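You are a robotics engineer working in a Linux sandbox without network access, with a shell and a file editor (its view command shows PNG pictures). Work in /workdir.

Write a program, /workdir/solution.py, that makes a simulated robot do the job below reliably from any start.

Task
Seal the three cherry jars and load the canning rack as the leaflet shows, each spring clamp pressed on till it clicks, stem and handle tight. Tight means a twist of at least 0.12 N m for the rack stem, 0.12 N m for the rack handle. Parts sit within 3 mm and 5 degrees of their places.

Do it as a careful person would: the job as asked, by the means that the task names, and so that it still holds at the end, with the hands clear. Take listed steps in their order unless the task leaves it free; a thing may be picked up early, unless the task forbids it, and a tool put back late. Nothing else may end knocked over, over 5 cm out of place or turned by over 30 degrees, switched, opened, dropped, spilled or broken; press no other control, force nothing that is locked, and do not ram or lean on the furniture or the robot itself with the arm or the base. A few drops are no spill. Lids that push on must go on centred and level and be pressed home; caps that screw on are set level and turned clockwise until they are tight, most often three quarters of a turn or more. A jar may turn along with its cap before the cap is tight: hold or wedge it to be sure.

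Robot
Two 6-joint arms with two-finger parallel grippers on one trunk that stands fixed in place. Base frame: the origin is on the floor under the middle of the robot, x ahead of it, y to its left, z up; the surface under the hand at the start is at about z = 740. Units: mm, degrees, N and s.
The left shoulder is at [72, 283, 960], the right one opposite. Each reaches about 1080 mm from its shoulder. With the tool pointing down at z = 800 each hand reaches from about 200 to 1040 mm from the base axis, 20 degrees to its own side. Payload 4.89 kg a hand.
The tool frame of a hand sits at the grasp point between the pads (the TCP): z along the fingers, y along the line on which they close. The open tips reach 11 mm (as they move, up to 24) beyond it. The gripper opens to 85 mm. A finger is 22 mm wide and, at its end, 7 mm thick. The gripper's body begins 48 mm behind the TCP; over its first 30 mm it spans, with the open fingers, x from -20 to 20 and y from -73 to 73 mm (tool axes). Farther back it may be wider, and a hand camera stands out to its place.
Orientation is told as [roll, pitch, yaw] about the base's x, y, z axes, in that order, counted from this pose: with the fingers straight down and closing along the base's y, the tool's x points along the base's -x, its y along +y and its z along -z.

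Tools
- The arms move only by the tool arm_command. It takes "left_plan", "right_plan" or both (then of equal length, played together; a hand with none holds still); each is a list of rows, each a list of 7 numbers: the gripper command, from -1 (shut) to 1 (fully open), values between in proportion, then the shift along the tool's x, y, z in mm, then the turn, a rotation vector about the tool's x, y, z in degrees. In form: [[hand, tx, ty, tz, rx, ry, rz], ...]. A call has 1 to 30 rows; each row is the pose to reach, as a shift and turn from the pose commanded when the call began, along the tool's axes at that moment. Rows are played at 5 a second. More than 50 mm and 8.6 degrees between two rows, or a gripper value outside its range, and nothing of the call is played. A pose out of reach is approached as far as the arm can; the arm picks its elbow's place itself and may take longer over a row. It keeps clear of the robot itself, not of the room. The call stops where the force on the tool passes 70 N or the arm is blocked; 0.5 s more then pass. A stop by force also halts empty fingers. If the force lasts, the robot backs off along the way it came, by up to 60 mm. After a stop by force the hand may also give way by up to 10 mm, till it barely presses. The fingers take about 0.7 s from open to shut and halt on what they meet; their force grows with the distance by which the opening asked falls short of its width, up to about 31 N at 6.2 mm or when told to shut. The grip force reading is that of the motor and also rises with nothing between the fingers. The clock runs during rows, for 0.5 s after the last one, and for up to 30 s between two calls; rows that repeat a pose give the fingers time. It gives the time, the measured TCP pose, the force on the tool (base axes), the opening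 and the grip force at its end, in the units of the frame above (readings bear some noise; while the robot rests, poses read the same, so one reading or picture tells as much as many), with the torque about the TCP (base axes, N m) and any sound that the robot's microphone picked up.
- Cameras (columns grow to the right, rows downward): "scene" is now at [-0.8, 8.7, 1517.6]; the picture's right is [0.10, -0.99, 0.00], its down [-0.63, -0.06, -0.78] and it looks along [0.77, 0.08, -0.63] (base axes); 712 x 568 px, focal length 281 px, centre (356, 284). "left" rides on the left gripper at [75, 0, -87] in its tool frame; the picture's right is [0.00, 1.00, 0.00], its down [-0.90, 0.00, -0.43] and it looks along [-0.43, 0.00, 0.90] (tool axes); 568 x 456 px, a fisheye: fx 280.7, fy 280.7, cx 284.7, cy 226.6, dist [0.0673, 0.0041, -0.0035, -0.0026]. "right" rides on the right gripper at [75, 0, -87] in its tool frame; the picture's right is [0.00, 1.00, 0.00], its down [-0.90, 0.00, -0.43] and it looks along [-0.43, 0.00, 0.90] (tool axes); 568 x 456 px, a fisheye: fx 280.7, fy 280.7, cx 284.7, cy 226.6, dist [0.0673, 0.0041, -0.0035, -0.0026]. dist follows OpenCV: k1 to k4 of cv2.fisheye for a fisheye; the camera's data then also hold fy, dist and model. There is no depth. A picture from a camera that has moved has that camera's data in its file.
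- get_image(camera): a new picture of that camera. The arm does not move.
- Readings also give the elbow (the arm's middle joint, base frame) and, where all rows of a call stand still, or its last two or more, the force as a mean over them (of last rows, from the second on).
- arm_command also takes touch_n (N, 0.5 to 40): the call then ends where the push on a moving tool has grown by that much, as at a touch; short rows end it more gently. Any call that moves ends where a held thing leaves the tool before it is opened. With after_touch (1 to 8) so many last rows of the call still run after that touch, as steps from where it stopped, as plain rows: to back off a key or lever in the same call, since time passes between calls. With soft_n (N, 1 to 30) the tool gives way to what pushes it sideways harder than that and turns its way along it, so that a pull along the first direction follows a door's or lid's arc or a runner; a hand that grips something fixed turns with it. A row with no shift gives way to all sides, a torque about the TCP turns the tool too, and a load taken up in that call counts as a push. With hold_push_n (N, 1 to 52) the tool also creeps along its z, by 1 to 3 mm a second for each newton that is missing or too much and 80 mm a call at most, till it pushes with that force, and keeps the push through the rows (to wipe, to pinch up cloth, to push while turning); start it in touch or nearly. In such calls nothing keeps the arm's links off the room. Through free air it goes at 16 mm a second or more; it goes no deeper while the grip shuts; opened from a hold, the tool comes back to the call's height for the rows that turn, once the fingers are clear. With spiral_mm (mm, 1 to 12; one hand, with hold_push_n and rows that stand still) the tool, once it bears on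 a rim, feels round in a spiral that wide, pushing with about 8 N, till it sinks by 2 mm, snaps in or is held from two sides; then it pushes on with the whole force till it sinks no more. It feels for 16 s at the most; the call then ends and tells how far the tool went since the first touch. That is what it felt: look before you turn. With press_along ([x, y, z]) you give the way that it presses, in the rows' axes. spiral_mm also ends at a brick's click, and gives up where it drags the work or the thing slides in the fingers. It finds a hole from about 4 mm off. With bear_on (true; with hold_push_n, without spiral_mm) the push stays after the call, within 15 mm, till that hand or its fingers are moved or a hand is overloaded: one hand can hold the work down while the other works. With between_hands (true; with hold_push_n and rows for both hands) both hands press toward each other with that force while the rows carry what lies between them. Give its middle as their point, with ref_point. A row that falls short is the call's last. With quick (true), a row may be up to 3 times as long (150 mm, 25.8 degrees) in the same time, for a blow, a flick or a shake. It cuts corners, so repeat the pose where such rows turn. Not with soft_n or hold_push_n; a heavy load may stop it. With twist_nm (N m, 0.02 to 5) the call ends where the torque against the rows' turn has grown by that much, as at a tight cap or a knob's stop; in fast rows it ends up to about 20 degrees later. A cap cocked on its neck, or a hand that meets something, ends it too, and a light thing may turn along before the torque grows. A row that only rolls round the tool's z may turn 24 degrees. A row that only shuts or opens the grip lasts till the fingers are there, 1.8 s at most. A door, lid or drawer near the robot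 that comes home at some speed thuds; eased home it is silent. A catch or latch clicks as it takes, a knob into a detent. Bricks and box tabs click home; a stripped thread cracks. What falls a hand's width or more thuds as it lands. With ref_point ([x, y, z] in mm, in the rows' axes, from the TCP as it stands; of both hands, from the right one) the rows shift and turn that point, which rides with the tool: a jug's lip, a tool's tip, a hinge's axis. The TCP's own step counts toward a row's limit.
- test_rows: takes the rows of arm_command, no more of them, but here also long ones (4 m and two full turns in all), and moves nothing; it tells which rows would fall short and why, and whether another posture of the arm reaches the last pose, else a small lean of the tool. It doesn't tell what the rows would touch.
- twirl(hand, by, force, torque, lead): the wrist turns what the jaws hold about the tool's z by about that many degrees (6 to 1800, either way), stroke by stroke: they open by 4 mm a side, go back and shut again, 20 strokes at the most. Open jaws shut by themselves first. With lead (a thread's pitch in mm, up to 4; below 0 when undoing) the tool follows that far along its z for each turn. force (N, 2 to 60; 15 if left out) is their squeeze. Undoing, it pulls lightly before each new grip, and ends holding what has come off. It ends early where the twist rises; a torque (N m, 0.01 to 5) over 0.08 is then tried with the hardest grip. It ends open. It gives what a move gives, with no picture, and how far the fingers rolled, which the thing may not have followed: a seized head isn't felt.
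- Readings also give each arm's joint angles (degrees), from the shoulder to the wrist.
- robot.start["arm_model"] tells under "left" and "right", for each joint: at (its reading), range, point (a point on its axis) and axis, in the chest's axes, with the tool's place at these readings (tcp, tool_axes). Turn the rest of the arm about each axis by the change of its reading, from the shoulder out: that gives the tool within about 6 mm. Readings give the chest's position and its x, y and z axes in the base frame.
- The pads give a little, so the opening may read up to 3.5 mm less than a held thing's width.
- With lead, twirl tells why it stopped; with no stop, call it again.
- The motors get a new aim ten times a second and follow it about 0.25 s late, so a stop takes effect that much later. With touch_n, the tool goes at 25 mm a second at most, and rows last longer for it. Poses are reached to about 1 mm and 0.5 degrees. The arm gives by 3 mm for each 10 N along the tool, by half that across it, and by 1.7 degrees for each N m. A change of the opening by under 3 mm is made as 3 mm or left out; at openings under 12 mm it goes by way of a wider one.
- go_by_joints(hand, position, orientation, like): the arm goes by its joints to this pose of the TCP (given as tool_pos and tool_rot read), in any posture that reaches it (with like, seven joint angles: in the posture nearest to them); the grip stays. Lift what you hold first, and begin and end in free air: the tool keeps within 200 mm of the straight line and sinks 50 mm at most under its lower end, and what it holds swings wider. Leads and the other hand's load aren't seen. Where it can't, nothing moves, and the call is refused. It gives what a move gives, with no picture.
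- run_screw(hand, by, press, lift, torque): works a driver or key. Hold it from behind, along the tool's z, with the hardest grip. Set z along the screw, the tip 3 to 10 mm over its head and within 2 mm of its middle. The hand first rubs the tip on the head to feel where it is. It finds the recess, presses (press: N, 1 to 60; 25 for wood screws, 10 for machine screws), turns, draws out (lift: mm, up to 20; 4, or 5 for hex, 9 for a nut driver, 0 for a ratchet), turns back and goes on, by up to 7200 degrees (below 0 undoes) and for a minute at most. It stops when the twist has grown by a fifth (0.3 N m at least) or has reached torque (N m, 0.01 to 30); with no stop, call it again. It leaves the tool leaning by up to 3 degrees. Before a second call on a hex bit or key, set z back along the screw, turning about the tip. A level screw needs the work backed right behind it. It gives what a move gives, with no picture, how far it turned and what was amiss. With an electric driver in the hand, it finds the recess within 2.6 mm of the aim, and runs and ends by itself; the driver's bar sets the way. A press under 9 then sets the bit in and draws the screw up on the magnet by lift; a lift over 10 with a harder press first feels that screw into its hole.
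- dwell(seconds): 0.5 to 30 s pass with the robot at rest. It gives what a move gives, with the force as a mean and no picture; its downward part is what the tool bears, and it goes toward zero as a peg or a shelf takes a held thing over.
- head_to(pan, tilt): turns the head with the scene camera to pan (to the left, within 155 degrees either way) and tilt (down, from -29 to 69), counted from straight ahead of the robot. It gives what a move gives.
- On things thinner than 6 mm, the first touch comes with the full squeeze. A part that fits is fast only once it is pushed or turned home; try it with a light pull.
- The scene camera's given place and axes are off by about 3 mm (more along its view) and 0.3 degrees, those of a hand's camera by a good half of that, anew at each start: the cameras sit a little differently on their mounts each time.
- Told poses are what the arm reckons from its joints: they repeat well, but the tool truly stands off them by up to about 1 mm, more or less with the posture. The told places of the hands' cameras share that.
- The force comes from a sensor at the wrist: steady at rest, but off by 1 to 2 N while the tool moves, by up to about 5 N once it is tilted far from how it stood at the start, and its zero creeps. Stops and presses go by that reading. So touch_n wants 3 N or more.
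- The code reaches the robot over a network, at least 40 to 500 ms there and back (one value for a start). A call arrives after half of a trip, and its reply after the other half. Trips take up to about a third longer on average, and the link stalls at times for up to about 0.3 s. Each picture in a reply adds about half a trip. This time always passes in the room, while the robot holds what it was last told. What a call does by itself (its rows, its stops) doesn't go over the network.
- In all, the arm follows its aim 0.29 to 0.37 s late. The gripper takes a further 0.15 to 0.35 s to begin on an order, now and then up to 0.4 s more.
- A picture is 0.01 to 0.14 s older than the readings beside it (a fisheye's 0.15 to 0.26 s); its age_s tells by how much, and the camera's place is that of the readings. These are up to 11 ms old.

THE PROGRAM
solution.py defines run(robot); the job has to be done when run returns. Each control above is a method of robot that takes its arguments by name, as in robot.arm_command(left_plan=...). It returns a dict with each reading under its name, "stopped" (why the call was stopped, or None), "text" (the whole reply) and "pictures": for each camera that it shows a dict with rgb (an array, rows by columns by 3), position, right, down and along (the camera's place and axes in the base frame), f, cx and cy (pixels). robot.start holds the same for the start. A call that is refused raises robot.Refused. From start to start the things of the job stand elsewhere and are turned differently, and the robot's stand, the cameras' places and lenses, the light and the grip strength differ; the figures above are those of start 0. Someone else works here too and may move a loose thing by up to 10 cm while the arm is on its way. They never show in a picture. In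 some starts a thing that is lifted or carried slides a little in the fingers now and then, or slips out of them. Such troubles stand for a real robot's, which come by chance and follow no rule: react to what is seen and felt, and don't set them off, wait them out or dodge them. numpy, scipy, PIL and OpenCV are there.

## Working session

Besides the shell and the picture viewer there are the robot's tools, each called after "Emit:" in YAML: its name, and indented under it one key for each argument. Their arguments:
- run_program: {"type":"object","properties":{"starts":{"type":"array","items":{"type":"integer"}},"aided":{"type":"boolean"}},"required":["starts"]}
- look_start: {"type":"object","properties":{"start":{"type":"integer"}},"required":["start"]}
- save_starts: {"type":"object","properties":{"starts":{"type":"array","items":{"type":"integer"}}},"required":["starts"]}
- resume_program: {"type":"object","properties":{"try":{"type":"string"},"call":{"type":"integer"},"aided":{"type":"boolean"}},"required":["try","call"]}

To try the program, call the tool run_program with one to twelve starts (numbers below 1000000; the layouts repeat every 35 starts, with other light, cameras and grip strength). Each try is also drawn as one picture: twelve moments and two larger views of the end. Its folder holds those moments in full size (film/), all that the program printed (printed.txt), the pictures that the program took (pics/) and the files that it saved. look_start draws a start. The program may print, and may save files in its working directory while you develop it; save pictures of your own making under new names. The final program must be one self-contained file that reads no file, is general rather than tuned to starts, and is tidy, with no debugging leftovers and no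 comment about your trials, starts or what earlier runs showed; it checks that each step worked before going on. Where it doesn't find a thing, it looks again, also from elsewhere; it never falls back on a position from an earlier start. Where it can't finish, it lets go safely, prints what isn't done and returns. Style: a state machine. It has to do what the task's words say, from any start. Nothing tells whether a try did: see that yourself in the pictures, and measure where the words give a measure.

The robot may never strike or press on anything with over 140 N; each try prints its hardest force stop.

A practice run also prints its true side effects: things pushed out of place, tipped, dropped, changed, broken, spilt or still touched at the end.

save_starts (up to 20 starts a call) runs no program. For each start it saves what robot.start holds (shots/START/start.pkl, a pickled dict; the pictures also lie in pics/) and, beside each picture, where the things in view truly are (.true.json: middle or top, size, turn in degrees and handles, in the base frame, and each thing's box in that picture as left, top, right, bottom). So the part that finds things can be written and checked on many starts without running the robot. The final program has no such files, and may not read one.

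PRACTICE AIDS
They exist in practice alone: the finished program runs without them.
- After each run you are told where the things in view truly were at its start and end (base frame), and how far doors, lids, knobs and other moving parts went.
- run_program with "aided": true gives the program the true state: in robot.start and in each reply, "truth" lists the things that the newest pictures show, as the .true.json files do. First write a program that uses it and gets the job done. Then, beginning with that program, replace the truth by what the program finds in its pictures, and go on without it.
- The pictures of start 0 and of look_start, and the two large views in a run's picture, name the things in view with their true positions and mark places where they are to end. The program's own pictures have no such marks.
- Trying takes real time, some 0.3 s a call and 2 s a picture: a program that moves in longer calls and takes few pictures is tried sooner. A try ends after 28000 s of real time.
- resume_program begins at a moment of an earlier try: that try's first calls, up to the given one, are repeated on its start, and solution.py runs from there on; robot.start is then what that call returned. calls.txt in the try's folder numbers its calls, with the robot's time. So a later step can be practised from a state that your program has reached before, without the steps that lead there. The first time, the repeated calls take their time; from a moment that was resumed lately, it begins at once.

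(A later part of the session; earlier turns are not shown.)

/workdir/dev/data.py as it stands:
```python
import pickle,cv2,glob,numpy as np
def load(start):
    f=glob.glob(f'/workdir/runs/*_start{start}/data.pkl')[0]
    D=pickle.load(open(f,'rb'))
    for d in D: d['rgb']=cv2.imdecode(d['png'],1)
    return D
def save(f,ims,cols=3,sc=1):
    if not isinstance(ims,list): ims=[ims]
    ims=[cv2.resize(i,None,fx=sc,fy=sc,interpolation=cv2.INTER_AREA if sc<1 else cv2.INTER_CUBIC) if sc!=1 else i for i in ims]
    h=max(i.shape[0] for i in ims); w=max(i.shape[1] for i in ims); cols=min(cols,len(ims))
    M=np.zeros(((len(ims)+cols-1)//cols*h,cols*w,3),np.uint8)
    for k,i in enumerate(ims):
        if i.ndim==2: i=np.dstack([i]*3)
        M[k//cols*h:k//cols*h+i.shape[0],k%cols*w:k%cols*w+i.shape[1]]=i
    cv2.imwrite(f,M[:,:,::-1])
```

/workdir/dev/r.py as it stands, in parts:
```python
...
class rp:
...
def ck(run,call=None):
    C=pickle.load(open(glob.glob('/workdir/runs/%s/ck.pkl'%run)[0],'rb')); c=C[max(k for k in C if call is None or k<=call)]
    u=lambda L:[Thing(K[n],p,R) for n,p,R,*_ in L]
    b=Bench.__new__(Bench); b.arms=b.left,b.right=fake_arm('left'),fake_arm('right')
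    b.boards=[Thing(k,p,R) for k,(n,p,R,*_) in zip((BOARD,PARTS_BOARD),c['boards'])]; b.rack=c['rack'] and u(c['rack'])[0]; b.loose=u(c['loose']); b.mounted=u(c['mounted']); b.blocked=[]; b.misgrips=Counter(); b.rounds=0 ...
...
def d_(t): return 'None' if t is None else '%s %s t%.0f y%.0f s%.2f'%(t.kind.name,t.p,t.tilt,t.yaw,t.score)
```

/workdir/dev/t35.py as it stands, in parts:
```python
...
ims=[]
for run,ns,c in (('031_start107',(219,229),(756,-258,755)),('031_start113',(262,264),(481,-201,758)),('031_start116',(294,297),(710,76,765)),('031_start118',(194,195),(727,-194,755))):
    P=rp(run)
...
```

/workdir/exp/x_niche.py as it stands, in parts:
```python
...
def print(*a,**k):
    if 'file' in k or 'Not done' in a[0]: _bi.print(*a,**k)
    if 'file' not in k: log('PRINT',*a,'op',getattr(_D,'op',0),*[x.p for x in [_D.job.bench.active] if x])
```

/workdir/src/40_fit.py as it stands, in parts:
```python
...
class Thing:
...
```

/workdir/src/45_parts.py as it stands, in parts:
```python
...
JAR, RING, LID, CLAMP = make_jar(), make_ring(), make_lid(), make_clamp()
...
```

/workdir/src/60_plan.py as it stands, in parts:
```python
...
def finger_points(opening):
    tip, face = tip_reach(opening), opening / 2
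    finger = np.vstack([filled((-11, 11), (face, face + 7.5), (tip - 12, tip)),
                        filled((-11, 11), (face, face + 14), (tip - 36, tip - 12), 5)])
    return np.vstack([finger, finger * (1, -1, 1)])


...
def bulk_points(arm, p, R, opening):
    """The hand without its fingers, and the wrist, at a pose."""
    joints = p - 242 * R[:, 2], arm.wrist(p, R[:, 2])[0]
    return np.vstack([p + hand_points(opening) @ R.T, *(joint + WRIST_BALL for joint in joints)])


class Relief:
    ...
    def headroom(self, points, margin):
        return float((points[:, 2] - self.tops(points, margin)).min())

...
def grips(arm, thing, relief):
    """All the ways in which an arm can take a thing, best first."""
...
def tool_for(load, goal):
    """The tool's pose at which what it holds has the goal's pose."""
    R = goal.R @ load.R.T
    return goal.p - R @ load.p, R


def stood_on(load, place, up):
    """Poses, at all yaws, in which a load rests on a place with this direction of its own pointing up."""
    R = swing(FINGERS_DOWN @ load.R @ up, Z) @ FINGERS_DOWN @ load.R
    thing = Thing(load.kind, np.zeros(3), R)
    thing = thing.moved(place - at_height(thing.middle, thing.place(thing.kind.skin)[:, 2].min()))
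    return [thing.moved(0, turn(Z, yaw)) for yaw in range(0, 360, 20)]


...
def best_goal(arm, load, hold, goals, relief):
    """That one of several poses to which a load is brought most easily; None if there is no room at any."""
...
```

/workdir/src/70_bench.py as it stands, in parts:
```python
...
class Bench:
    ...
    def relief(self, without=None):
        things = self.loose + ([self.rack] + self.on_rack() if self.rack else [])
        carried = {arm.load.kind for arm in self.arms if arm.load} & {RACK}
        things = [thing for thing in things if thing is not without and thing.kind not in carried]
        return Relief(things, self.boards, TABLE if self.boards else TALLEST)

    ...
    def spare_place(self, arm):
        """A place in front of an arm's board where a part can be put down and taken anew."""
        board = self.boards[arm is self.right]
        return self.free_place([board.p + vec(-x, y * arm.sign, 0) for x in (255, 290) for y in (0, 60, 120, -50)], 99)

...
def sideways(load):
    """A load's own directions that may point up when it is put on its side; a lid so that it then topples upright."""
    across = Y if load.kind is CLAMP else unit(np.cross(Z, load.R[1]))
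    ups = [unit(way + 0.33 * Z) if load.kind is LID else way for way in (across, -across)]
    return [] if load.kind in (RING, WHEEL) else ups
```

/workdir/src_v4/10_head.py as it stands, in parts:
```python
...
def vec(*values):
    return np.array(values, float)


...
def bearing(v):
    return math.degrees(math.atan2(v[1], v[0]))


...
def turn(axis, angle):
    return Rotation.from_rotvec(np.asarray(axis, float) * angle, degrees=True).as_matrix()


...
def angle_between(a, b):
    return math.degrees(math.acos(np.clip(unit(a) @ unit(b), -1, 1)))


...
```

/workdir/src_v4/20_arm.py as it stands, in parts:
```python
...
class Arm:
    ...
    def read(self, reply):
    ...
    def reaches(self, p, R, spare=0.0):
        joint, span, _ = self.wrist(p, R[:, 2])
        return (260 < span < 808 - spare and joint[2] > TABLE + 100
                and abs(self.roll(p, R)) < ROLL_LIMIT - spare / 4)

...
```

View /workdir/v/a.png

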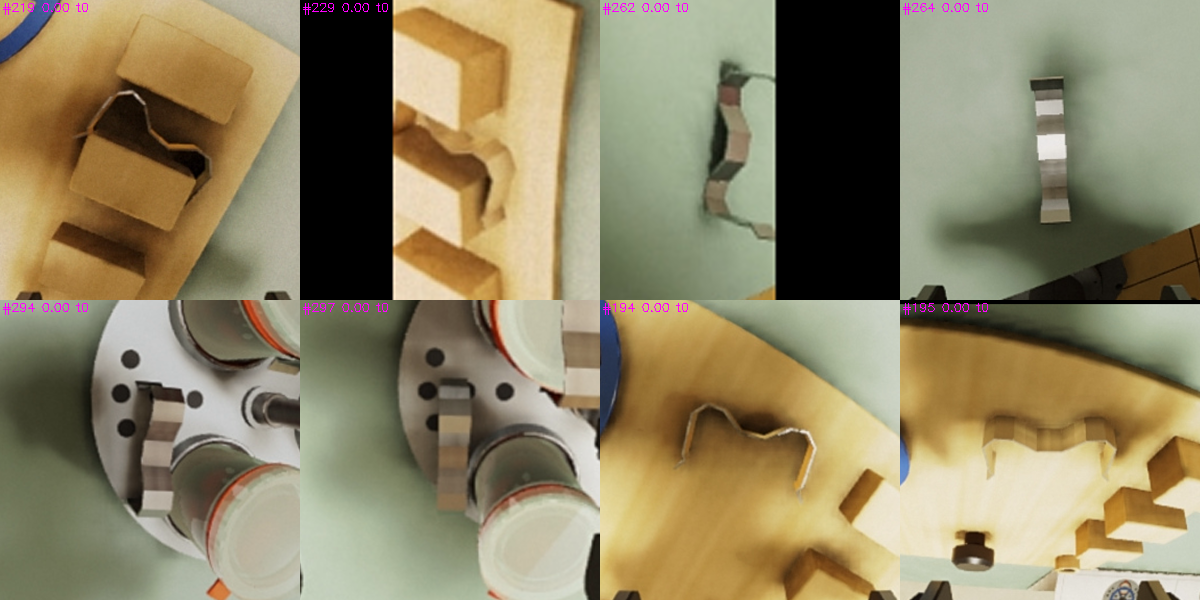

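```bash
cd /workdir/dev; cat > t36.py <<'EOF'
exec(open('r.py').read())
b=ck('031_start113',1603); P=rp('031_start113'); arm=b.right
c=Thing(CLAMP,vec(481.4,-201.7,773.5),turn(Z,160)@turn(X,180)); b.loose.append(c)
rel=b.relief(without=c); G=grips(arm,c,rel); place=b.spare_place(arm); print(place,[d_(t) for t in b.loose])
for g in G:
    for up in sideways(g.load):
        l=angle_between(g.load.R@up,-Z)
        if l<66: print(CLAMP.holds.index(g.hold),round(angle_between(g.R[:,2],-Z)),round(bearing(g.R[:,2])),round(l),bool(best_goal(arm,g.load,g.hold,stood_on(g.load,place,up),rel)),end=' | ')
g,up=[(g,up) for g in G for up in sideways(g.load) if 40<angle_between(g.load.R@up,-Z)<50][0]
print()
for goal in stood_on(g.load,place,up)[::3]:
    p,R=tool_for(g.load,goal); f=p+finger_points(g.hold.opening)@R.T
    print(p,round(bearing(R[:,2])),'t%.0f'%goal.tilt,'reach',arm.reaches(p,R,6),'bulk %.1f'%rel.headroom(bulk_points(arm,p,R,68),8),'f %.1f'%rel.headroom(f,2))
EOF
python3 t36.py; python3 - <<'EOF'
import pickle; S=pickle.load(open('/workdir/dev/scenes.pkl','rb')); print(type(S),len(S)); k=list(S)[0] if isinstance(S,dict) else 0; print(str(S[k])[:900])
EOF
cat ../tab.py | head -20
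```

```text
[ 532.6 -356.3  740.1] ['wheel [ 697.7 -332.   748. ] t0 y37 s0.00', 'handle [ 880.5 -108.3  748. ] t0 y2 s0.00', 'clamp [ 481.4 -201.7  773.5] t180 y160 s0.00']
1 28 -110 62 False | 1 28 70 62 False | 1 28 70 62 False | 1 28 -110 62 False | 1 35 -110 55 False | 2 28 -110 62 False | 2 28 70 62 False | 2 28 70 62 False | 1 35 -110 55 False | 2 28 -110 62 False | 2 35 -110 55 False | 1 45 -110 45 False | 2 35 -110 55 False | 1 45 -110 45 False | 4 28 -110 62 False | 2 45 -110 45 False | 4 28 70 62 False | 1 55 -110 35 False | 4 28 70 62 False | 4 28 -110 62 False | 2 45 -110 45 False | 4 35 -110 55 False | 2 55 -110 35 False | 4 35 -110 55 False | 4 45 -110 45 False | 4 45 -110 45 False | 2 35 70 55 False | 2 35 70 55 False | 4 35 70 55 False | 4 35 70 55 False | 2 55 -110 35 False | 4 55 -110 35 False | 
[ 510.5 -356.3  754.6] 0 t90 reach False bulk 2.6 f -2.7
[ 521.6 -375.4  754.6] 60 t90 reach True bulk 2.6 f -2.7
[ 543.6 -375.4  754.6] 120 t90 reach True bulk 2.6 f -2.7
[ 554.7 -356.3  754.6] 180 t90 reach False bulk -17.4 f -2.7
[ 543.6 -337.2  754.6] -120 t90 reach True bulk 2.6 f -2.7
[ 521.6 -337.2  754.6] -60 t90 reach True bulk 2.6 f -2.7
<class 'list'> 14
[('board', array([875.25201063, 305.49594773, 739.89110752]), array([[ 0.99998977,  0.00406634,  0.00198256],
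       [-0.00406917,  0.99999071,  0.00142436],
       [-0.00197675, -0.00143242,  0.99999702]])), ('board', array([ 867.17085553, -280.76798819,  739.72843878]), array([[ 0.99959544, -0.02830962,  0.00274235],
       [ 0.02830024,  0.99959369,  0.00339868],
       [-0.00283745, -0.0033197 ,  0.99999046]])), ('rack', array([864.,  12., 747.]), array([[-0.99756405,  0.06975647,  0.        ],
       [-0.06975647, -0.99756405,  0.        ],
       [ 0.        ,  0.        ,  1.        ]])), ('jar', array([1011.45863673,  426.48656125,  747.99930556]), array([[ 9.92265877e-01, -1.24130101e-01, -3.83251489e-04],
       [ 1.24130057e-01,  9.92265948e-01, -1.35541468e-04],
       [ 3.97112178e-04,  8.69201444e-05,  9.99999917e-01]])), ('jar', array([752.53191411, 461.51526886, 765.87731
import json,pickle,sys
for s in range(35):
    seen={}
    for c in ['scene','left','right']:
        for t in json.load(open(f'shots/{s}/pics/000_{c}.true.json'))['things']:
            seen[(t['name'],tuple(t['centre']))]=t
    d=pickle.load(open(f'shots/{s}/start.pkl','rb'))
    print('==',s,d['left_tool_pos'],d['right_tool_pos'],d['chest position'],d['head pan, tilt'])
    for nm in ['canning rack','cherry jar','rubber ring','glass lid','spring clamp','retainer wheel','rack stem','rack handle']:
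        print('  ',nm[-6:], ' | '.join('%d,%d,%d y%d t%d'%(*t['centre'],t['yaw'],t['tilt']) for k,t in seen.items() if k[0]==nm))
    oth=set(k[0] for k in seen)-set(['canning rack','cherry jar','rubber ring','glass lid','spring clamp','retainer wheel','rack stem','rack handle'])
    if oth: print('OTHER',oth)
```

```bash
cd /workdir; wc -l src/*; cat mk.sh; cat src/10_head.py src/20_arm.py
```

```text
   84 src/10_head.py
  137 src/20_arm.py
  122 src/30_camera.py
  238 src/40_fit.py
  119 src/45_parts.py
   88 src/50_rack.py
  298 src/55_find.py
  192 src/60_plan.py
  397 src/70_bench.py
  433 src/80_job.py
 2108 total
#!/bin/bash
# mk.sh [final | RUN CALL]
cd /workdir; if [ "$1" = final ]; then cat src/*.py > solution.py; else cat src/*.py exp/dev.py > solution.py; [ -n "$2" ] && sed -i "s/^RESUME=None/RESUME=('$1',$2)/" solution.py; fi; python3 -m py_compile solution.py
"""Seal three cherry jars and load the canning rack.

Lengths are in mm, angles in degrees, forces in N, all in the robot's base frame.
"""
import math
from collections import Counter
from dataclasses import dataclass, field, replace
from enum import Enum
from functools import lru_cache
from itertools import product

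import cv2
import numpy as np
from scipy import ndimage
from scipy.optimize import least_squares, linprog
from scipy.spatial.transform import Rotation

# --------------------------------------------------------------------------- geometry

X, Y, Z = np.eye(3)
FINGERS_DOWN = np.diag([-1.0, 1.0, -1.0])


def vec(*values):
    return np.array(values, float)


def unit(v):
    return v / (np.linalg.norm(v, axis=-1, keepdims=True) + 1e-12)


def heading(angle):
    """The level unit vector at this angle from the base's x."""
    return vec(math.cos(math.radians(angle)), math.sin(math.radians(angle)), 0)


def bearing(v):
    return math.degrees(math.atan2(v[1], v[0]))


def wrap(angle, period=360):
    return (angle + period / 2) % period - period / 2


def at_height(p, z):
    return vec(p[0], p[1], z)


def apart(p, q):
    """The level distance between two points."""
    return math.hypot(p[0] - q[0], p[1] - q[1])


def turn(axis, angle):
    return Rotation.from_rotvec(np.asarray(axis, float) * angle, degrees=True).as_matrix()


def turn_vector(R):
    return Rotation.from_matrix(R).as_rotvec(degrees=True)


def angle_between(a, b):
    return math.degrees(math.acos(np.clip(unit(a) @ unit(b), -1, 1)))


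def angle_apart(R, Q):
    """The angle of the rotation between two orientations."""
    return math.degrees(math.acos(np.clip((np.sum(R * Q) - 1) / 2, -1, 1)))


def swing(a, b):
    """The shortest rotation that takes direction a to direction b."""
    return turn(unit(np.cross(a, b)), angle_between(a, b))


def tool_axes(yaw, lean=0.0, toward=0.0):
    """Fingers down at this yaw, then leant so that they point toward that bearing."""
    return turn(heading(toward - 90), lean) @ turn(Z, yaw) @ FINGERS_DOWN


class Failed(Exception):
    """A step did not work out; the state machine decides what to try next."""


# --------------------------------------------------------------------------- arms

CAMERA_ON_TOOL = vec(75, 0, -87)
ROLL_LIMIT = 172
OPEN = 85
STILL = np.zeros(3), np.zeros(3)


def tip_reach(opening):
    """How far the fingertips reach beyond the TCP."""
    return float(np.interp(opening, [0, 22, 40, 60, 75, 85], [24.3, 24, 22.3, 18.8, 14.6, 11]))


class Arm:
    """One arm: its kinematics, straight moves, gripper and camera."""

    def __init__(self, robot, side):
        self.robot, self.side = robot, side
        self.sign = 1 if side == 'left' else -1
        self.base = vec(60, 420 * self.sign, 960)
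        self.lens = np.zeros(6)
        self.load = self.hold = None     # what the hand holds, in the tool's frame, and by which hold
        self.lost = None                 # where it last lost a part from its fingers or from sight
        self.width, self.clicks = OPEN, 0
        self.read(robot.start)

    def read(self, reply):
        def value(name):
            return np.array(reply[f'{self.side}_{name}'], float)
        self.p = value('tool_pos')
        self.R = Rotation.from_euler('xyz', value('tool_rot'), degrees=True).as_matrix() @ FINGERS_DOWN
        self.force, self.moment = value('contact_force'), value('moment')
        self.opening, self.squeeze = float(value('opening')), float(value('finger_force'))
        self.stopped = reply.get('stopped') or ''
        self.clicks += 'snap' in reply.get('text', '').partition('heard')[2]

    def wrist(self, p, along):
        """The first wrist joint's place, the arm's span to it, and the axis of the second."""
        centre = p - 242 * along - self.base
        azimuth = bearing(centre) + self.sign * math.degrees(math.asin(min(1, 134 / math.hypot(*centre[:2]))))
        axis = unit(np.cross(along, heading(azimuth + 90)))
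        joint = centre - 100 * axis
        return joint + self.base, math.hypot(joint @ heading(azimuth), joint[2]), axis

    def roll(self, p, R):
        axis = self.wrist(p, R[:, 2])[2]
        return math.degrees(math.atan2(axis @ R[:, 1], -axis @ R[:, 0]))

    def with_roll(self, p, along, roll):
        axis = self.wrist(p, along)[2]
        return np.column_stack([-axis, np.cross(axis, along), along]) @ turn(Z, roll)

    def reaches(self, p, R, spare=0.0):
        joint, span, _ = self.wrist(p, R[:, 2])
        return (260 < span < 808 - spare and joint[2] > TABLE + 100
                and abs(self.roll(p, R)) < ROLL_LIMIT - spare / 4)

    def within_reach(self, p, R):
        """A point, drawn toward the arm's base as far as it takes for the tool to reach it."""
        inward = unit(at_height(self.base - p, 0))
        return next((q for q in p + np.outer(range(0, 150, 5), inward) if self.reaches(q, R)), p)

    def play(self, poses, **options):
        """Plays rows given as (shift, turn vector) in the tool's axes."""
        grip = float(np.clip(self.width / 42.5 - 1, -1, 1))
        rows = [[grip, *map(float, shift), *map(float, spin)] for shift, spin in poses]
        self.read(self.robot.arm_command(**{f'{self.side}_plan': rows}, **options))
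        if self.load and 'left the tool' in self.stopped:
            name, self.lost, self.load = self.load.kind.name, self.held.middle, None
            raise Failed(f'the {name} slipped out of the fingers')

    def line(self, start, end, step):
        """Poses along the straight line between two poses, on which the wrist rolls within its range."""
        rolls = self.roll(*start), self.roll(*end)
        tilt = turn_vector(swing(start[1][:, 2], end[1][:, 2]))
        count = max(1, math.ceil(np.linalg.norm(end[0] - start[0]) / step))
        while True:
            poses = [start]
            for t in np.arange(1, count + 1) / count:
                q = start[0] + t * (end[0] - start[0])
                poses.append((q, self.with_roll(q, turn(tilt, t) @ start[1][:, 2], np.interp(t, [0, 1], rolls))))
            widest = max(angle_apart(a[1], b[1]) for a, b in zip(poses, poses[1:]))
            if widest < 8.3:
                return poses[1:]
            count = math.ceil(count * widest / 8.2)

    def glide(self, p, R=None, step=45, rest=0, **options):
        """Goes straight to a pose. Returns False if a stop ended the move."""
        R = self.R if R is None else R
        for _ in range(8):
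            poses = self.line((self.p, self.R), (p, R), step)
            last = len(poses) <= 20
            poses = poses[:20] + [poses[-1]] * (rest if last else 0)
            self.play([(self.R.T @ (q - self.p), turn_vector(self.R.T @ Q)) for q, Q in poses], **options)
            if self.stopped:
                return False
            if np.linalg.norm(poses[-1][0] - self.p) > 25:
                break
            if last:
                return True
        raise Failed(f'the {self.side} arm does not reach {np.round(p)}')

    def move(self, p, R=None, **options):
        """Goes straight to a pose through free air."""
        if not self.glide(p, R, **options):
            raise Failed(f'the {self.side} arm was stopped: {self.stopped}')

    def line_up(self, p, R, tolerance=0.35):
        """Nudges the tool until it stands right over a point, as the joints stick a little."""
        for _ in range(10):
            if apart(self.p, p) < tolerance and angle_apart(self.R, R) < 0.7:
                break
            self.move(self.p + 0.7 * (p - self.p), R if angle_apart(self.R, R) > 0.5 else None)

    def feel_down(self, p, R, step=2.0, force=4.0):
        """Goes down to a pose, and tells whether a touch ended that."""
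        return not self.glide(p, R, step, touch_n=force)

    def press(self, force):
        """Presses down, drawing back a little because the arm stretches under the load."""
        back = -0.08 * force * unit(at_height(self.p - self.base, 0)) @ self.R
        self.play([(share * back, np.zeros(3)) for share in np.minimum(np.arange(1, 13) / 5, 1)], hold_push_n=force)

    def jaws(self, width):
        self.width = width
        if width > 0:
            self.load = None
        self.play([STILL] * 2)

    def picture(self):
        return Picture(self.robot.get_image(camera=self.side)['pictures'][self.side], self)

    @property
    def held(self):
        return self.load.carried_by(self.p, self.R)
```

```bash
cd /workdir; cat src/60_plan.py
```

```text
# --------------------------------------------------------------------------- planning

@lru_cache(maxsize=None)
def finger_points(opening):
    tip, face = tip_reach(opening), opening / 2
    finger = np.vstack([filled((-11, 11), (face, face + 7.5), (tip - 12, tip)),
                        filled((-11, 11), (face, face + 14), (tip - 36, tip - 12), 5)])
    return np.vstack([finger, finger * (1, -1, 1)])


@lru_cache(maxsize=None)
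def hand_points(opening):
    """The fingers' links, the gripper's body, its housing and its camera."""
    tip, face = tip_reach(opening), opening / 2
    links = np.vstack([filled((-17, 17), (face, face + reach), (tip - up, tip - up), 9)
                       for up, reach in ((32, 19), (41, 25), (50, 30), (59, 34))])
    knuckles = 64 + 9 * opening / OPEN
    return np.vstack([links, links * (1, -1, 1), filled((-20, 20), (-knuckles, knuckles), (-78, -48), 12),
                      filled((-58, 40), (-42, 42), (-190, -78), 15), filled((55, 97), (-20, 20), (-120, -80), 12)])


TALLEST = TABLE + 128
LEANS = sorted({sign * lean for lean in (0, 6, 12, 20, 28, 35, 45, 55, 61) for sign in (1, -1)}, key=abs)
SLIDES = {JAR: 26, STEM: 26}    # how far the long parts can slide down and yet stay in the fingers
WRIST_BALL = lathe((0, -62), (22, -58), (42, -46), (56, -26), (62, 0), count=18)


def bulk_points(arm, p, R, opening):
    """The hand without its fingers, and the wrist, at a pose."""
    joints = p - 242 * R[:, 2], arm.wrist(p, R[:, 2])[0]
    return np.vstack([p + hand_points(opening) @ R.T, *(joint + WRIST_BALL for joint in joints)])


class Relief:
    """The height of whatever stands on the table, on a millimetre grid."""

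    LOW, SHAPE = vec(250, -800), (1050, 1650)

    def __init__(self, things, boards=(), floor=TABLE):
        self.heights = np.full(self.SHAPE, floor, np.float32)
        self.widened = {}
        surfaces = [thing.place(thing.kind.skin) for thing in things]
        if boards:
            leaflet = filled((0, 200), (-225, 225), (0, 0), 2.5)
            leaflet[:, 2] = np.minimum(2 * leaflet[:, 0], 280)
            surfaces += [leaflet + (boards[0].p + boards[1].p) / 2 + 160 * X, boards[0].place(RAILS),
                         boards[1].place(HOLDERS), *(board.place(BOARD_FACE) for board in boards)]
        for points in surfaces:
            np.maximum.at(self.heights, self.cells(points), points[:, 2])

    def cells(self, points):
        return tuple(np.clip(np.rint(points[:, :2] - self.LOW).astype(int), 0, np.array(self.SHAPE) - 1).T)

    def tops(self, points, margin):
        """The height of the tallest thing within a margin of each point."""
        if margin not in self.widened:
            disc = cv2.getStructuringElement(cv2.MORPH_ELLIPSE, (2 * margin + 1,) * 2)
            self.widened[margin] = cv2.dilate(self.heights, disc)
        return self.widened[margin][self.cells(points)]

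    def headroom(self, points, margin):
        return float((points[:, 2] - self.tops(points, margin)).min())

    def room(self, arm, p, R, hold):
        """How far the fingers keep from other things as the hand comes down to a pose; 0 if it can't."""
        if not (arm.reaches(p, R, 6) and arm.reaches(p + 70 * Z, R)):
            return 0
        if self.headroom(bulk_points(arm, p, R, hold.opening), 8) < 4:
            return 0
        fingers = p + np.vstack([finger_points(hold.opening), finger_points(hold.width)]) @ R.T
        return next((margin for margin in (8, 5, 3, 2) if self.headroom(fingers, margin) > 1.1), 0)


@dataclass
class Grip:
    """A pose of the tool for taking a part, and how the part then lies in the hand."""
    hold: Hold
    p: np.ndarray
    R: np.ndarray
    load: Thing
    cost: float
    further: float      # how much deeper the fingers may feel their way


def closing_ways(thing, hold):
    """Level directions in which the fingers may close, each with the part's direction that it lines up."""
    axis = thing.R[:, 2]
    if hold.across:
        ways = [sign * thing.R @ across for across in hold.across for sign in (1, -1)]
        return [(unit(at_height(way, 0)), way) for way in ways if abs(way[2]) < 0.55]
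    first = bearing(axis) + 90 if 2 < thing.tilt < 178 else 0
    levels = [heading(first + angle) for angle in range(0, 360, 15)]
    return [(level, unit(level - axis * (level @ axis))) for level in levels if abs(level @ axis) < 0.25]


def tips_for(point, down, depth):
    """Where the middle of the fingertips is when their lowest edge is at a depth below a point between the pads."""
    sine, cosine = math.hypot(*down[:2]), -down[2]
    past = (depth - 11 * sine) / cosine
    forward = max(0, 0.6 * depth * cosine - past) / sine if sine > 0.4 else 0
    return point + past * down + forward * unit(at_height(down, 0))


def grips(arm, thing, relief):
    """All the ways in which an arm can take a thing, best first."""
    found = []
    for rank, hold in enumerate(thing.kind.holds):
        point = thing.place(vec(*hold.point))
        for closing, way in closing_ways(thing, hold):
            R_held = swing(way, closing) @ thing.R
            held = Thing(thing.kind, point - R_held @ hold.point, R_held)
            for lean in LEANS:
                if abs(lean) > hold.lean:
                    break
                down = turn(closing, lean) @ -Z
                R = np.column_stack([np.cross(closing, down), closing, down])
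                for aside, (shallower, depth) in product(hold.asides, enumerate(hold.depths)):
                    p = tips_for(point, down, depth) - tip_reach(hold.width) * down
                    room = relief.room(arm, p + aside * closing, R, hold)
                    if room:
                        cost = (60 / room + 0.5 * abs(lean) + 2 * angle_between(way, closing) + 4 * rank + 8 * shallower
                                + 3 * abs(aside) + 0.03 * abs(arm.roll(p, R) - arm.roll(arm.p, arm.R)))
                        further = hold.gropes * (hold.depths[0] - depth)
                        found.append(Grip(hold, p + aside * closing, R, held.within(p, R), cost, further))
                        break
    return sorted(found, key=lambda grip: grip.cost)


def tool_for(load, goal):
    """The tool's pose at which what it holds has the goal's pose."""
    R = goal.R @ load.R.T
    return goal.p - R @ load.p, R


def stood_on(load, place, up):
    """Poses, at all yaws, in which a load rests on a place with this direction of its own pointing up."""
    R = swing(FINGERS_DOWN @ load.R @ up, Z) @ FINGERS_DOWN @ load.R
    thing = Thing(load.kind, np.zeros(3), R)
    thing = thing.moved(place - at_height(thing.middle, thing.place(thing.kind.skin)[:, 2].min()))
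    return [thing.moved(0, turn(Z, yaw)) for yaw in range(0, 360, 20)]


def lean_at(load, goal):
    return angle_between(tool_for(load, goal)[1][:, 2], -Z)


def best_goal(arm, load, hold, goals, relief):
    """That one of several poses to which a load is brought most easily; None if there is no room at any."""
    options = []
    for goal in goals:
        p, R = tool_for(load, goal)
        room = relief.room(arm, p, R, hold) if abs(R[2, 1]) < 0.2 and lean_at(load, goal) < 62 else 0
        if room:
            roll = arm.roll(p, R)
            cost = 60 / room + 0.03 * abs(roll - arm.roll(arm.p, arm.R)) + 0.1 * max(0, abs(roll) - 130)
            options.append((cost + 0.3 * lean_at(load, goal) + 0.1 * max(0, 900 - arm.wrist(p, R[:, 2])[0][2]), goal))
    return min(options, key=lambda option: option[0])[1] if options else None


def in_view(p, R, point):
    """Whether the hand's camera, at a pose of the tool, has a point well within its picture and clear of the fingers."""
    x, y, z = (point - p) @ R - CAMERA_ON_TOOL
    ahead, aside = math.degrees(math.atan2(x, z)), abs(math.degrees(math.atan2(y, math.hypot(x, z))))
    return -28 < ahead < 13 and aside < 42


def view_pose(arm, point, relief, distance, yaw=None):
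    """A pose from which the hand's camera looks down on a point, near to a yaw if one is wanted."""
    wanted = bearing(-arm.R[:, 0]) if yaw is None else yaw
    options = []
    for offset in range(-180, 180, 20):
        for lean in range(0, 40, 5):
            R = tool_axes(wanted + offset, lean, bearing(point - arm.base))
            p = point - distance * R @ vec(-0.14, 0, 0.99) - R @ CAMERA_ON_TOOL
            p = p + Z * max(0, 16 - relief.headroom(carried_points(arm, p, R), 14))
            if arm.reaches(p, R, 4):
                options.append((lean + 0.12 * abs(offset) + 0.1 * p[2] + 0.03 * abs(arm.roll(p, R)), p, R))
                break
    if not options:
        raise Failed(f'the {arm.side} camera cannot be brought over {np.round(point)}')
    return min(options, key=lambda option: option[0])[1:]


def carried_points(arm, p, R, opening=None):
    """All that moves with the tool, at a pose."""
    opening = round(arm.opening if opening is None else opening)
    points = [bulk_points(arm, p, R, opening), p + finger_points(opening) @ R.T]
    if arm.load:
        points.append(arm.load.carried_by(p, R).place(arm.load.kind.skin) - SLIDES.get(arm.load.kind, 0) * Z)
    return np.vstack(points)
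```

```bash
cd /workdir; cat src/45_parts.py src/50_rack.py
```

```text
# --------------------------------------------------------------------------- the parts' shapes

def solid(*profile):
    """Points on the surface of a turned part, close enough together for collision checks."""
    outline, _ = along([(radius, 0, z) for radius, z in profile], 3)
    stations = [(radius, z) for radius, _, z in outline] + list(profile)
    return np.vstack([circle(radius, z, max(1, round(radius * 1.8))) for radius, z in stations])


def filled(xs, ys, zs, spacing=3):
    return box(*(np.linspace(low, high, math.ceil((high - low) / spacing) + 1) for low, high in (xs, ys, zs)))


def make_jar():
    body = (24, 0), (26, 3), (26, 62)
    contours = [Outline(lathe((24, 4), (24, 57)), dark_inside),
                Line(circle(18.5, 68), dark_inside, spacing=3, facing=Z),
                Outline(lathe(*body), any_edge, hidden_by=lathe((28, 63), (28, 66))),
                Outline(lathe((28, 63), (28, 66)), any_edge),
                Outline(lathe((21.5, 66), (21.5, 74)), any_edge, hidden_by=lathe((28, 63), (28, 66)))]
    skin = solid((0, 0), *body, (28, 63), (28, 66), (21.5, 66), (21.5, 74), (0, 74))
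    holds = [Hold((0, 0, 64.5), 56, (19,), lean=20), Hold((0, 0, 33), 52, (16,), gap=9, mounts=False)]
    return Kind('jar', contours, skin, 35 * Z, holds, (0.3,))


def make_ring():
    rim = [at_height(28 * heading(angle), 2) for angle in np.linspace(11, 349, 36)]
    tab = [(27.5, -5, 2), (36, -5, 2), (36, 5, 2), (27.5, 5, 2)]
    contours = [Line(rim, orange_inside, closed=False), Line(circle(22.5, 2)[::-1], orange_inside),
                Line(tab, orange_inside, closed=False, spacing=1.2)]
    skin = np.vstack([solid((25, 0), (28, 0), (28, 2), (25, 2)), filled((28, 36), (-5, 5), (0, 2))])
    groping = dict(depths=(4.5, -0.3, -2.5, -5), gap=6, lean=12, gropes=True)
    holds = [Hold((43.5, 0, 1), 10, across=(Y,), **groping),
             *(Hold(25 * heading(angle) + Z, 6, across=(heading(angle),), mounts=False, **groping) for angle in range(60, 301, 30))]
    return Kind('ring', contours, skin, 1 * Z, holds, (0.35,))


def make_lid():
    contours = [Outline(lathe((28, 0.5), (28, 10), count=36), faint_edge, spacing=2.5),
                Line(circle(21.75, 5.5), faint_edge, spacing=8)]
    holds = [Hold((0, 0, 6), 56, (3.5, 1.5), gap=6, lean=20), Hold((0, 0, 6), 56, (3, 1.5), gap=6, lean=61, mounts=False)]
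    skin = solid((25, 0), (28, 0), (28, 11), (0, 11))
    return Kind('lid', contours, skin, 6 * Z, holds, (0.35,), pale=lathe((8, 8), (16, 8), (24, 8)))


def make_clamp():
    half = [(6, 26), (16, 33.5), (24, 33.5), (29.5, 27), (29.5, 9), (27.3, 6), (30, 0)]
    profile = np.array([(-x, 0, z) for x, z in half[::-1]] + [(x, 0, z) for x, z in half], float)
    contours = []
    for side in (Y, -Y):
        contours += [Line(profile + 7 * side, bright_line, closed=False, spacing=2, facing=side),
                     Line(profile + 7 * side, any_edge, closed=False, spacing=6, facing=-side),
                     Line(profile[3:-3] + 7 * side, any_edge, closed=False, spacing=2.5, facing=(Z, -Z))]
    contours += [Line([corner - 7 * Y, corner + 7 * Y], any_edge, closed=False, facing=(Z, -Z)) for corner in profile[3:-3]]
    strip = np.vstack([along(profile, 2.5)[0], profile])
    lying = dict(depths=(5, 2.5, 0), gap=5, mounts=False, asides=(0, -2.5, 2.5))
    holds = [Hold((0, 0, 28), 14, (4, 1), (Y,), gap=6, lean=20),
             Hold((0, 0, 15), 60, (5, 2.5), (X,), gap=9, mounts=False),
             Hold((0, 0, 15), 60, across=(X,), **lying),
             Hold((0, 0, 28), 4.5, across=(Z,), lean=20, **lying),
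             Hold((0, 0, 24), 60, across=(X,), **lying),
             Hold((0, 0, 33), 60, across=(X,), lean=12, **lying),
             *(Hold((x, 0, 13), 3, across=(X,), lean=12, **lying) for x in (-28.5, 28.5)),
             *(Hold((x, 0, 17), 34, across=(unit(vec(-x, 0, 140)),), lean=12, **lying) for x in (-26, 26))]
    return Kind('clamp', contours, np.vstack([strip + y * Y for y in np.linspace(-7, 7, 5)]), 21 * Z, holds, (0.47, 0.34))


def make_wheel():
    contours = [Outline(lathe((60, 0), (60, 3.5), count=48), any_edge, spacing=6),
                Line(circle(49.5, 2, 48)[::-1], any_edge, spacing=8),
                Line(circle(12, 11.5), any_edge, spacing=3), Line(circle(4.2, 12), any_edge, spacing=2)]
    spokes = []
    for angle in range(0, 360, 60):
        for side in (-2.5, 2.5):
            contours.append(Line(np.array([(17, side, 2.5), (46, side, 2.5)]) @ turn(Z, angle).T, any_edge, False, 6))
        spokes.append(filled((12, 50), (-2.5, 2.5), (0, 3.5)) @ turn(Z, angle).T)
    skin = np.vstack([solid((50, 0), (60, 0), (60, 3.5), (50, 3.5)), solid((12, 0), (12, 12), (4, 12)), *spokes])
    return Kind('wheel', contours, skin, 3 * Z, [Hold((0, 0, 8.5), 24, (3,), gap=6, lean=20)], (0.45,))


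def make_handle():
    knob, neck = ((9.5, 11), (19.4, 18), (19.4, 29), (16.5, 32)), ((9, 0), (9, 12))
    contours = [Outline(lathe(*knob), dark_inside, 2.5, hidden_by=lathe(*neck)),
                Outline(lathe(*neck), dark_inside, 2, hidden_by=lathe(*knob))]
    return Kind('handle', contours, solid((4, 0), neck[0], *knob, (0, 32)), 21 * Z, [Hold((0, 0, 23.5), 39, (9.5, 6))], (0.39,))


def make_stem():
    hexagon = np.vstack([circle(11.2, z, 6) for z in (52, 87)])
    thread, shaft = lathe((4, 87), (4, 107.5), count=12), lathe((7, 12), (7, 52))
    contours = [Outline(hexagon, dark_inside, 2, hidden_by=thread), Outline(thread, any_edge, 2.5, hidden_by=hexagon),
                Outline(shaft, any_edge, 2.5, hidden_by=hexagon, aslant=40),
                Outline(lathe((8.7, 0), (8.7, 12)), any_edge, 1.5, hidden_by=shaft, aslant=40)]
    skin = solid((8.7, 0), (8.7, 12), (7, 12), (7, 52), (10.5, 52), (10.5, 87), (4, 87), (4, 108), (0, 108))
    holds = [Hold((0, 0, 69), 20, (16, 7), tuple(heading(angle) for angle in (30, 90, 150))),
             Hold((0, 0, 40), 14, (5, 2), lean=20, mounts=False)]
    return Kind('stem', contours, skin, 58 * Z, holds, (0.4,))


def make_board(blocks=()):
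    def rectangle(x, y, length, width, z):
        return np.array([(x + a * length / 2, y + b * width / 2, z) for a, b in ((-1, -1), (1, -1), (1, 1), (-1, 1))])
    top = rectangle(0, 0, 299, 260, 8)
    contours = [Line(top, wood_inside, spacing=10)] + [Line(rectangle(x, 75, 27.5, 52, 33.5), any_edge) for x in blocks]
    return Kind('board', contours, top, 8 * Z)


BOARDS_FROM_EDGE, HALF_TABLE = 430, 587     # from between the boards to the table's near edge, and to its sides
BLOCKS_AT, SOCKET_AT = (-110, -55, 0), vec(100, 75, 8)
BOARD_FACE = filled((-150, 150), (-130, 130), (8, 8), 2)
RAILS = np.vstack([filled((x - 26, x + 26), (y - 3, y + 3), (16, 16), 2) for x in (-100, 0, 100) for y in (-13, 13)])
HOLDERS = np.vstack([solid((13, 33.5), (0, 33.5)) + at_height(SOCKET_AT, 0),
                     *(filled((x - 14, x + 14), (49, 101), (33.5, 33.5)) for x in BLOCKS_AT)])

JAR, RING, LID, CLAMP = make_jar(), make_ring(), make_lid(), make_clamp()
WHEEL, HANDLE, STEM = make_wheel(), make_handle(), make_stem()
BOARD, PARTS_BOARD = make_board(), make_board(BLOCKS_AT)


# --------------------------------------------------------------------------- the rack

PLATE_TOP = TABLE + 7
SEATS = circle(54, 0, 3)
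RACK_HOLES = np.array([radius * heading(60 + 120 * k + angle) for k in range(3)
                       for radius, angle in ((40, 0), (60, 0), (80, 0), (78, 13), (78, -13))])


def make_rack():
    """The rack's frame lies in the middle of its plate's top, with x toward a seat."""
    collar = solid((27, 11), (30.5, 11))
    skin = np.vstack([solid((95, -7), (95, 0), (0, 0)), solid((4, 17), (0, 17)), *(collar + seat for seat in SEATS)])
    return Kind('rack', [], skin, 0 * Z, [Hold((0, 0, 10), 8, (4,), gap=5.5, lean=20)])


RACK = make_rack()


def spot_rack(pictures, low, high):
    """Searches an area for the pattern of the rack's dark holes."""
    grid = Map(low, high, 2.0)

    def dark_spots(rgb, _):
        grey = rgb.mean(2)
        closed = cv2.morphologyEx(blur(grey, 0.7), cv2.MORPH_CLOSE, np.ones((9, 9)))
        return ramp(1 - blur(grey, 1.0) / (closed + 5), 0.1, 0.5)

    spots = blur(grid.fuse(pictures, PLATE_TOP, dark_spots), 0.7)
    spots -= blur(spots, 5)
    score, yaws = grid.match(spots[..., None], lambda yaw: (RACK_HOLES @ turn(Z, yaw).T, [0] * 15), range(120, 240, 2))
    cell = np.unravel_index(score.argmax(), score.shape)
    return posed(RACK, at_height(grid.xy[cell], PLATE_TOP), float(yaws[cell])) if score[cell] > 0.12 else None


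def hole_pixels(picture, rack):
    """The numbers and pixel positions of those holes that the picture shows whole."""
    patch = np.moveaxis(np.indices((49, 49)) - 24, 0, -1) * 0.4
    radius = np.linalg.norm(patch, axis=2)
    numbers, pixels = [], []
    for number, hole in enumerate(rack.place(RACK_HOLES)):
        for _ in range(4):
            seen = picture.project(hole + np.dstack([patch, 0 * radius]))
            grey = picture.colours(seen).mean(2)
            plate, dark = np.median(grey[(radius > 7) & (radius < 9)]), np.percentile(grey[radius < 7], 15)
            weight = ramp((plate - grey) / (plate - dark + 1e-6), 0.3, 0.7) * (radius < 7.5)
            hole = hole + at_height((patch * weight[..., None]).sum((0, 1)) / (weight.sum() + 1e-6), 0)
        misfit = np.abs(weight - ramp(-radius, -5.4, -4.6)).sum() * 0.16
        if picture.shows(seen).all() and dark < 0.8 * plate and misfit < 17:
            numbers.append(number)
            pixels.append(picture.project(hole))
    return numbers, np.array(pixels).reshape(-1, 2)


def shows_rack(picture, rack):
    """Whether a picture shows holes right where the rack is thought to have them."""
    numbers, pixels = hole_pixels(picture, rack)
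    return (np.linalg.norm(pixels - picture.project(rack.place(RACK_HOLES[numbers])), axis=1) < 3).any()


def fit_rack(pictures, rack, calibrate=False):
    """Fits the rack to its holes, and on request the camera's mount too. None if too few holes agree."""
    arm = pictures[0].arm
    lens = arm.lens
    for _ in range(2):
        sightings = [hole_pixels(picture, rack) for picture in pictures]
        if sum(len(numbers) for numbers, _ in sightings) < 4:
            return None

        def misses(x):
            holes = posed(RACK, x[:3], x[3]).place(RACK_HOLES)
            if calibrate:
                for picture in pictures:
                    picture.mount(x[4:])
            errors = [(picture.project(holes[numbers]) - pixels).ravel()
                      for picture, (numbers, pixels) in zip(pictures, sightings)]
            priors = [(x[2] - PLATE_TOP) * 0.6], x[4:7] * 0.25, x[7:] * 2.5
            return np.concatenate([*errors, *priors])

        result = least_squares(misses, [*rack.p, rack.yaw, *(lens if calibrate else [])], loss='soft_l1', f_scale=0.4)
        rack, lens = posed(RACK, result.x[:3], result.x[3]), result.x[4:]
    errors = np.linalg.norm(misses(result.x)[:-7 if calibrate else -1].reshape(-1, 2), axis=1)
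    if (errors < 1.6).sum() < max(4, 0.6 * len(errors)):
        return None
    if calibrate:
        arm.lens = lens
    return rack
```

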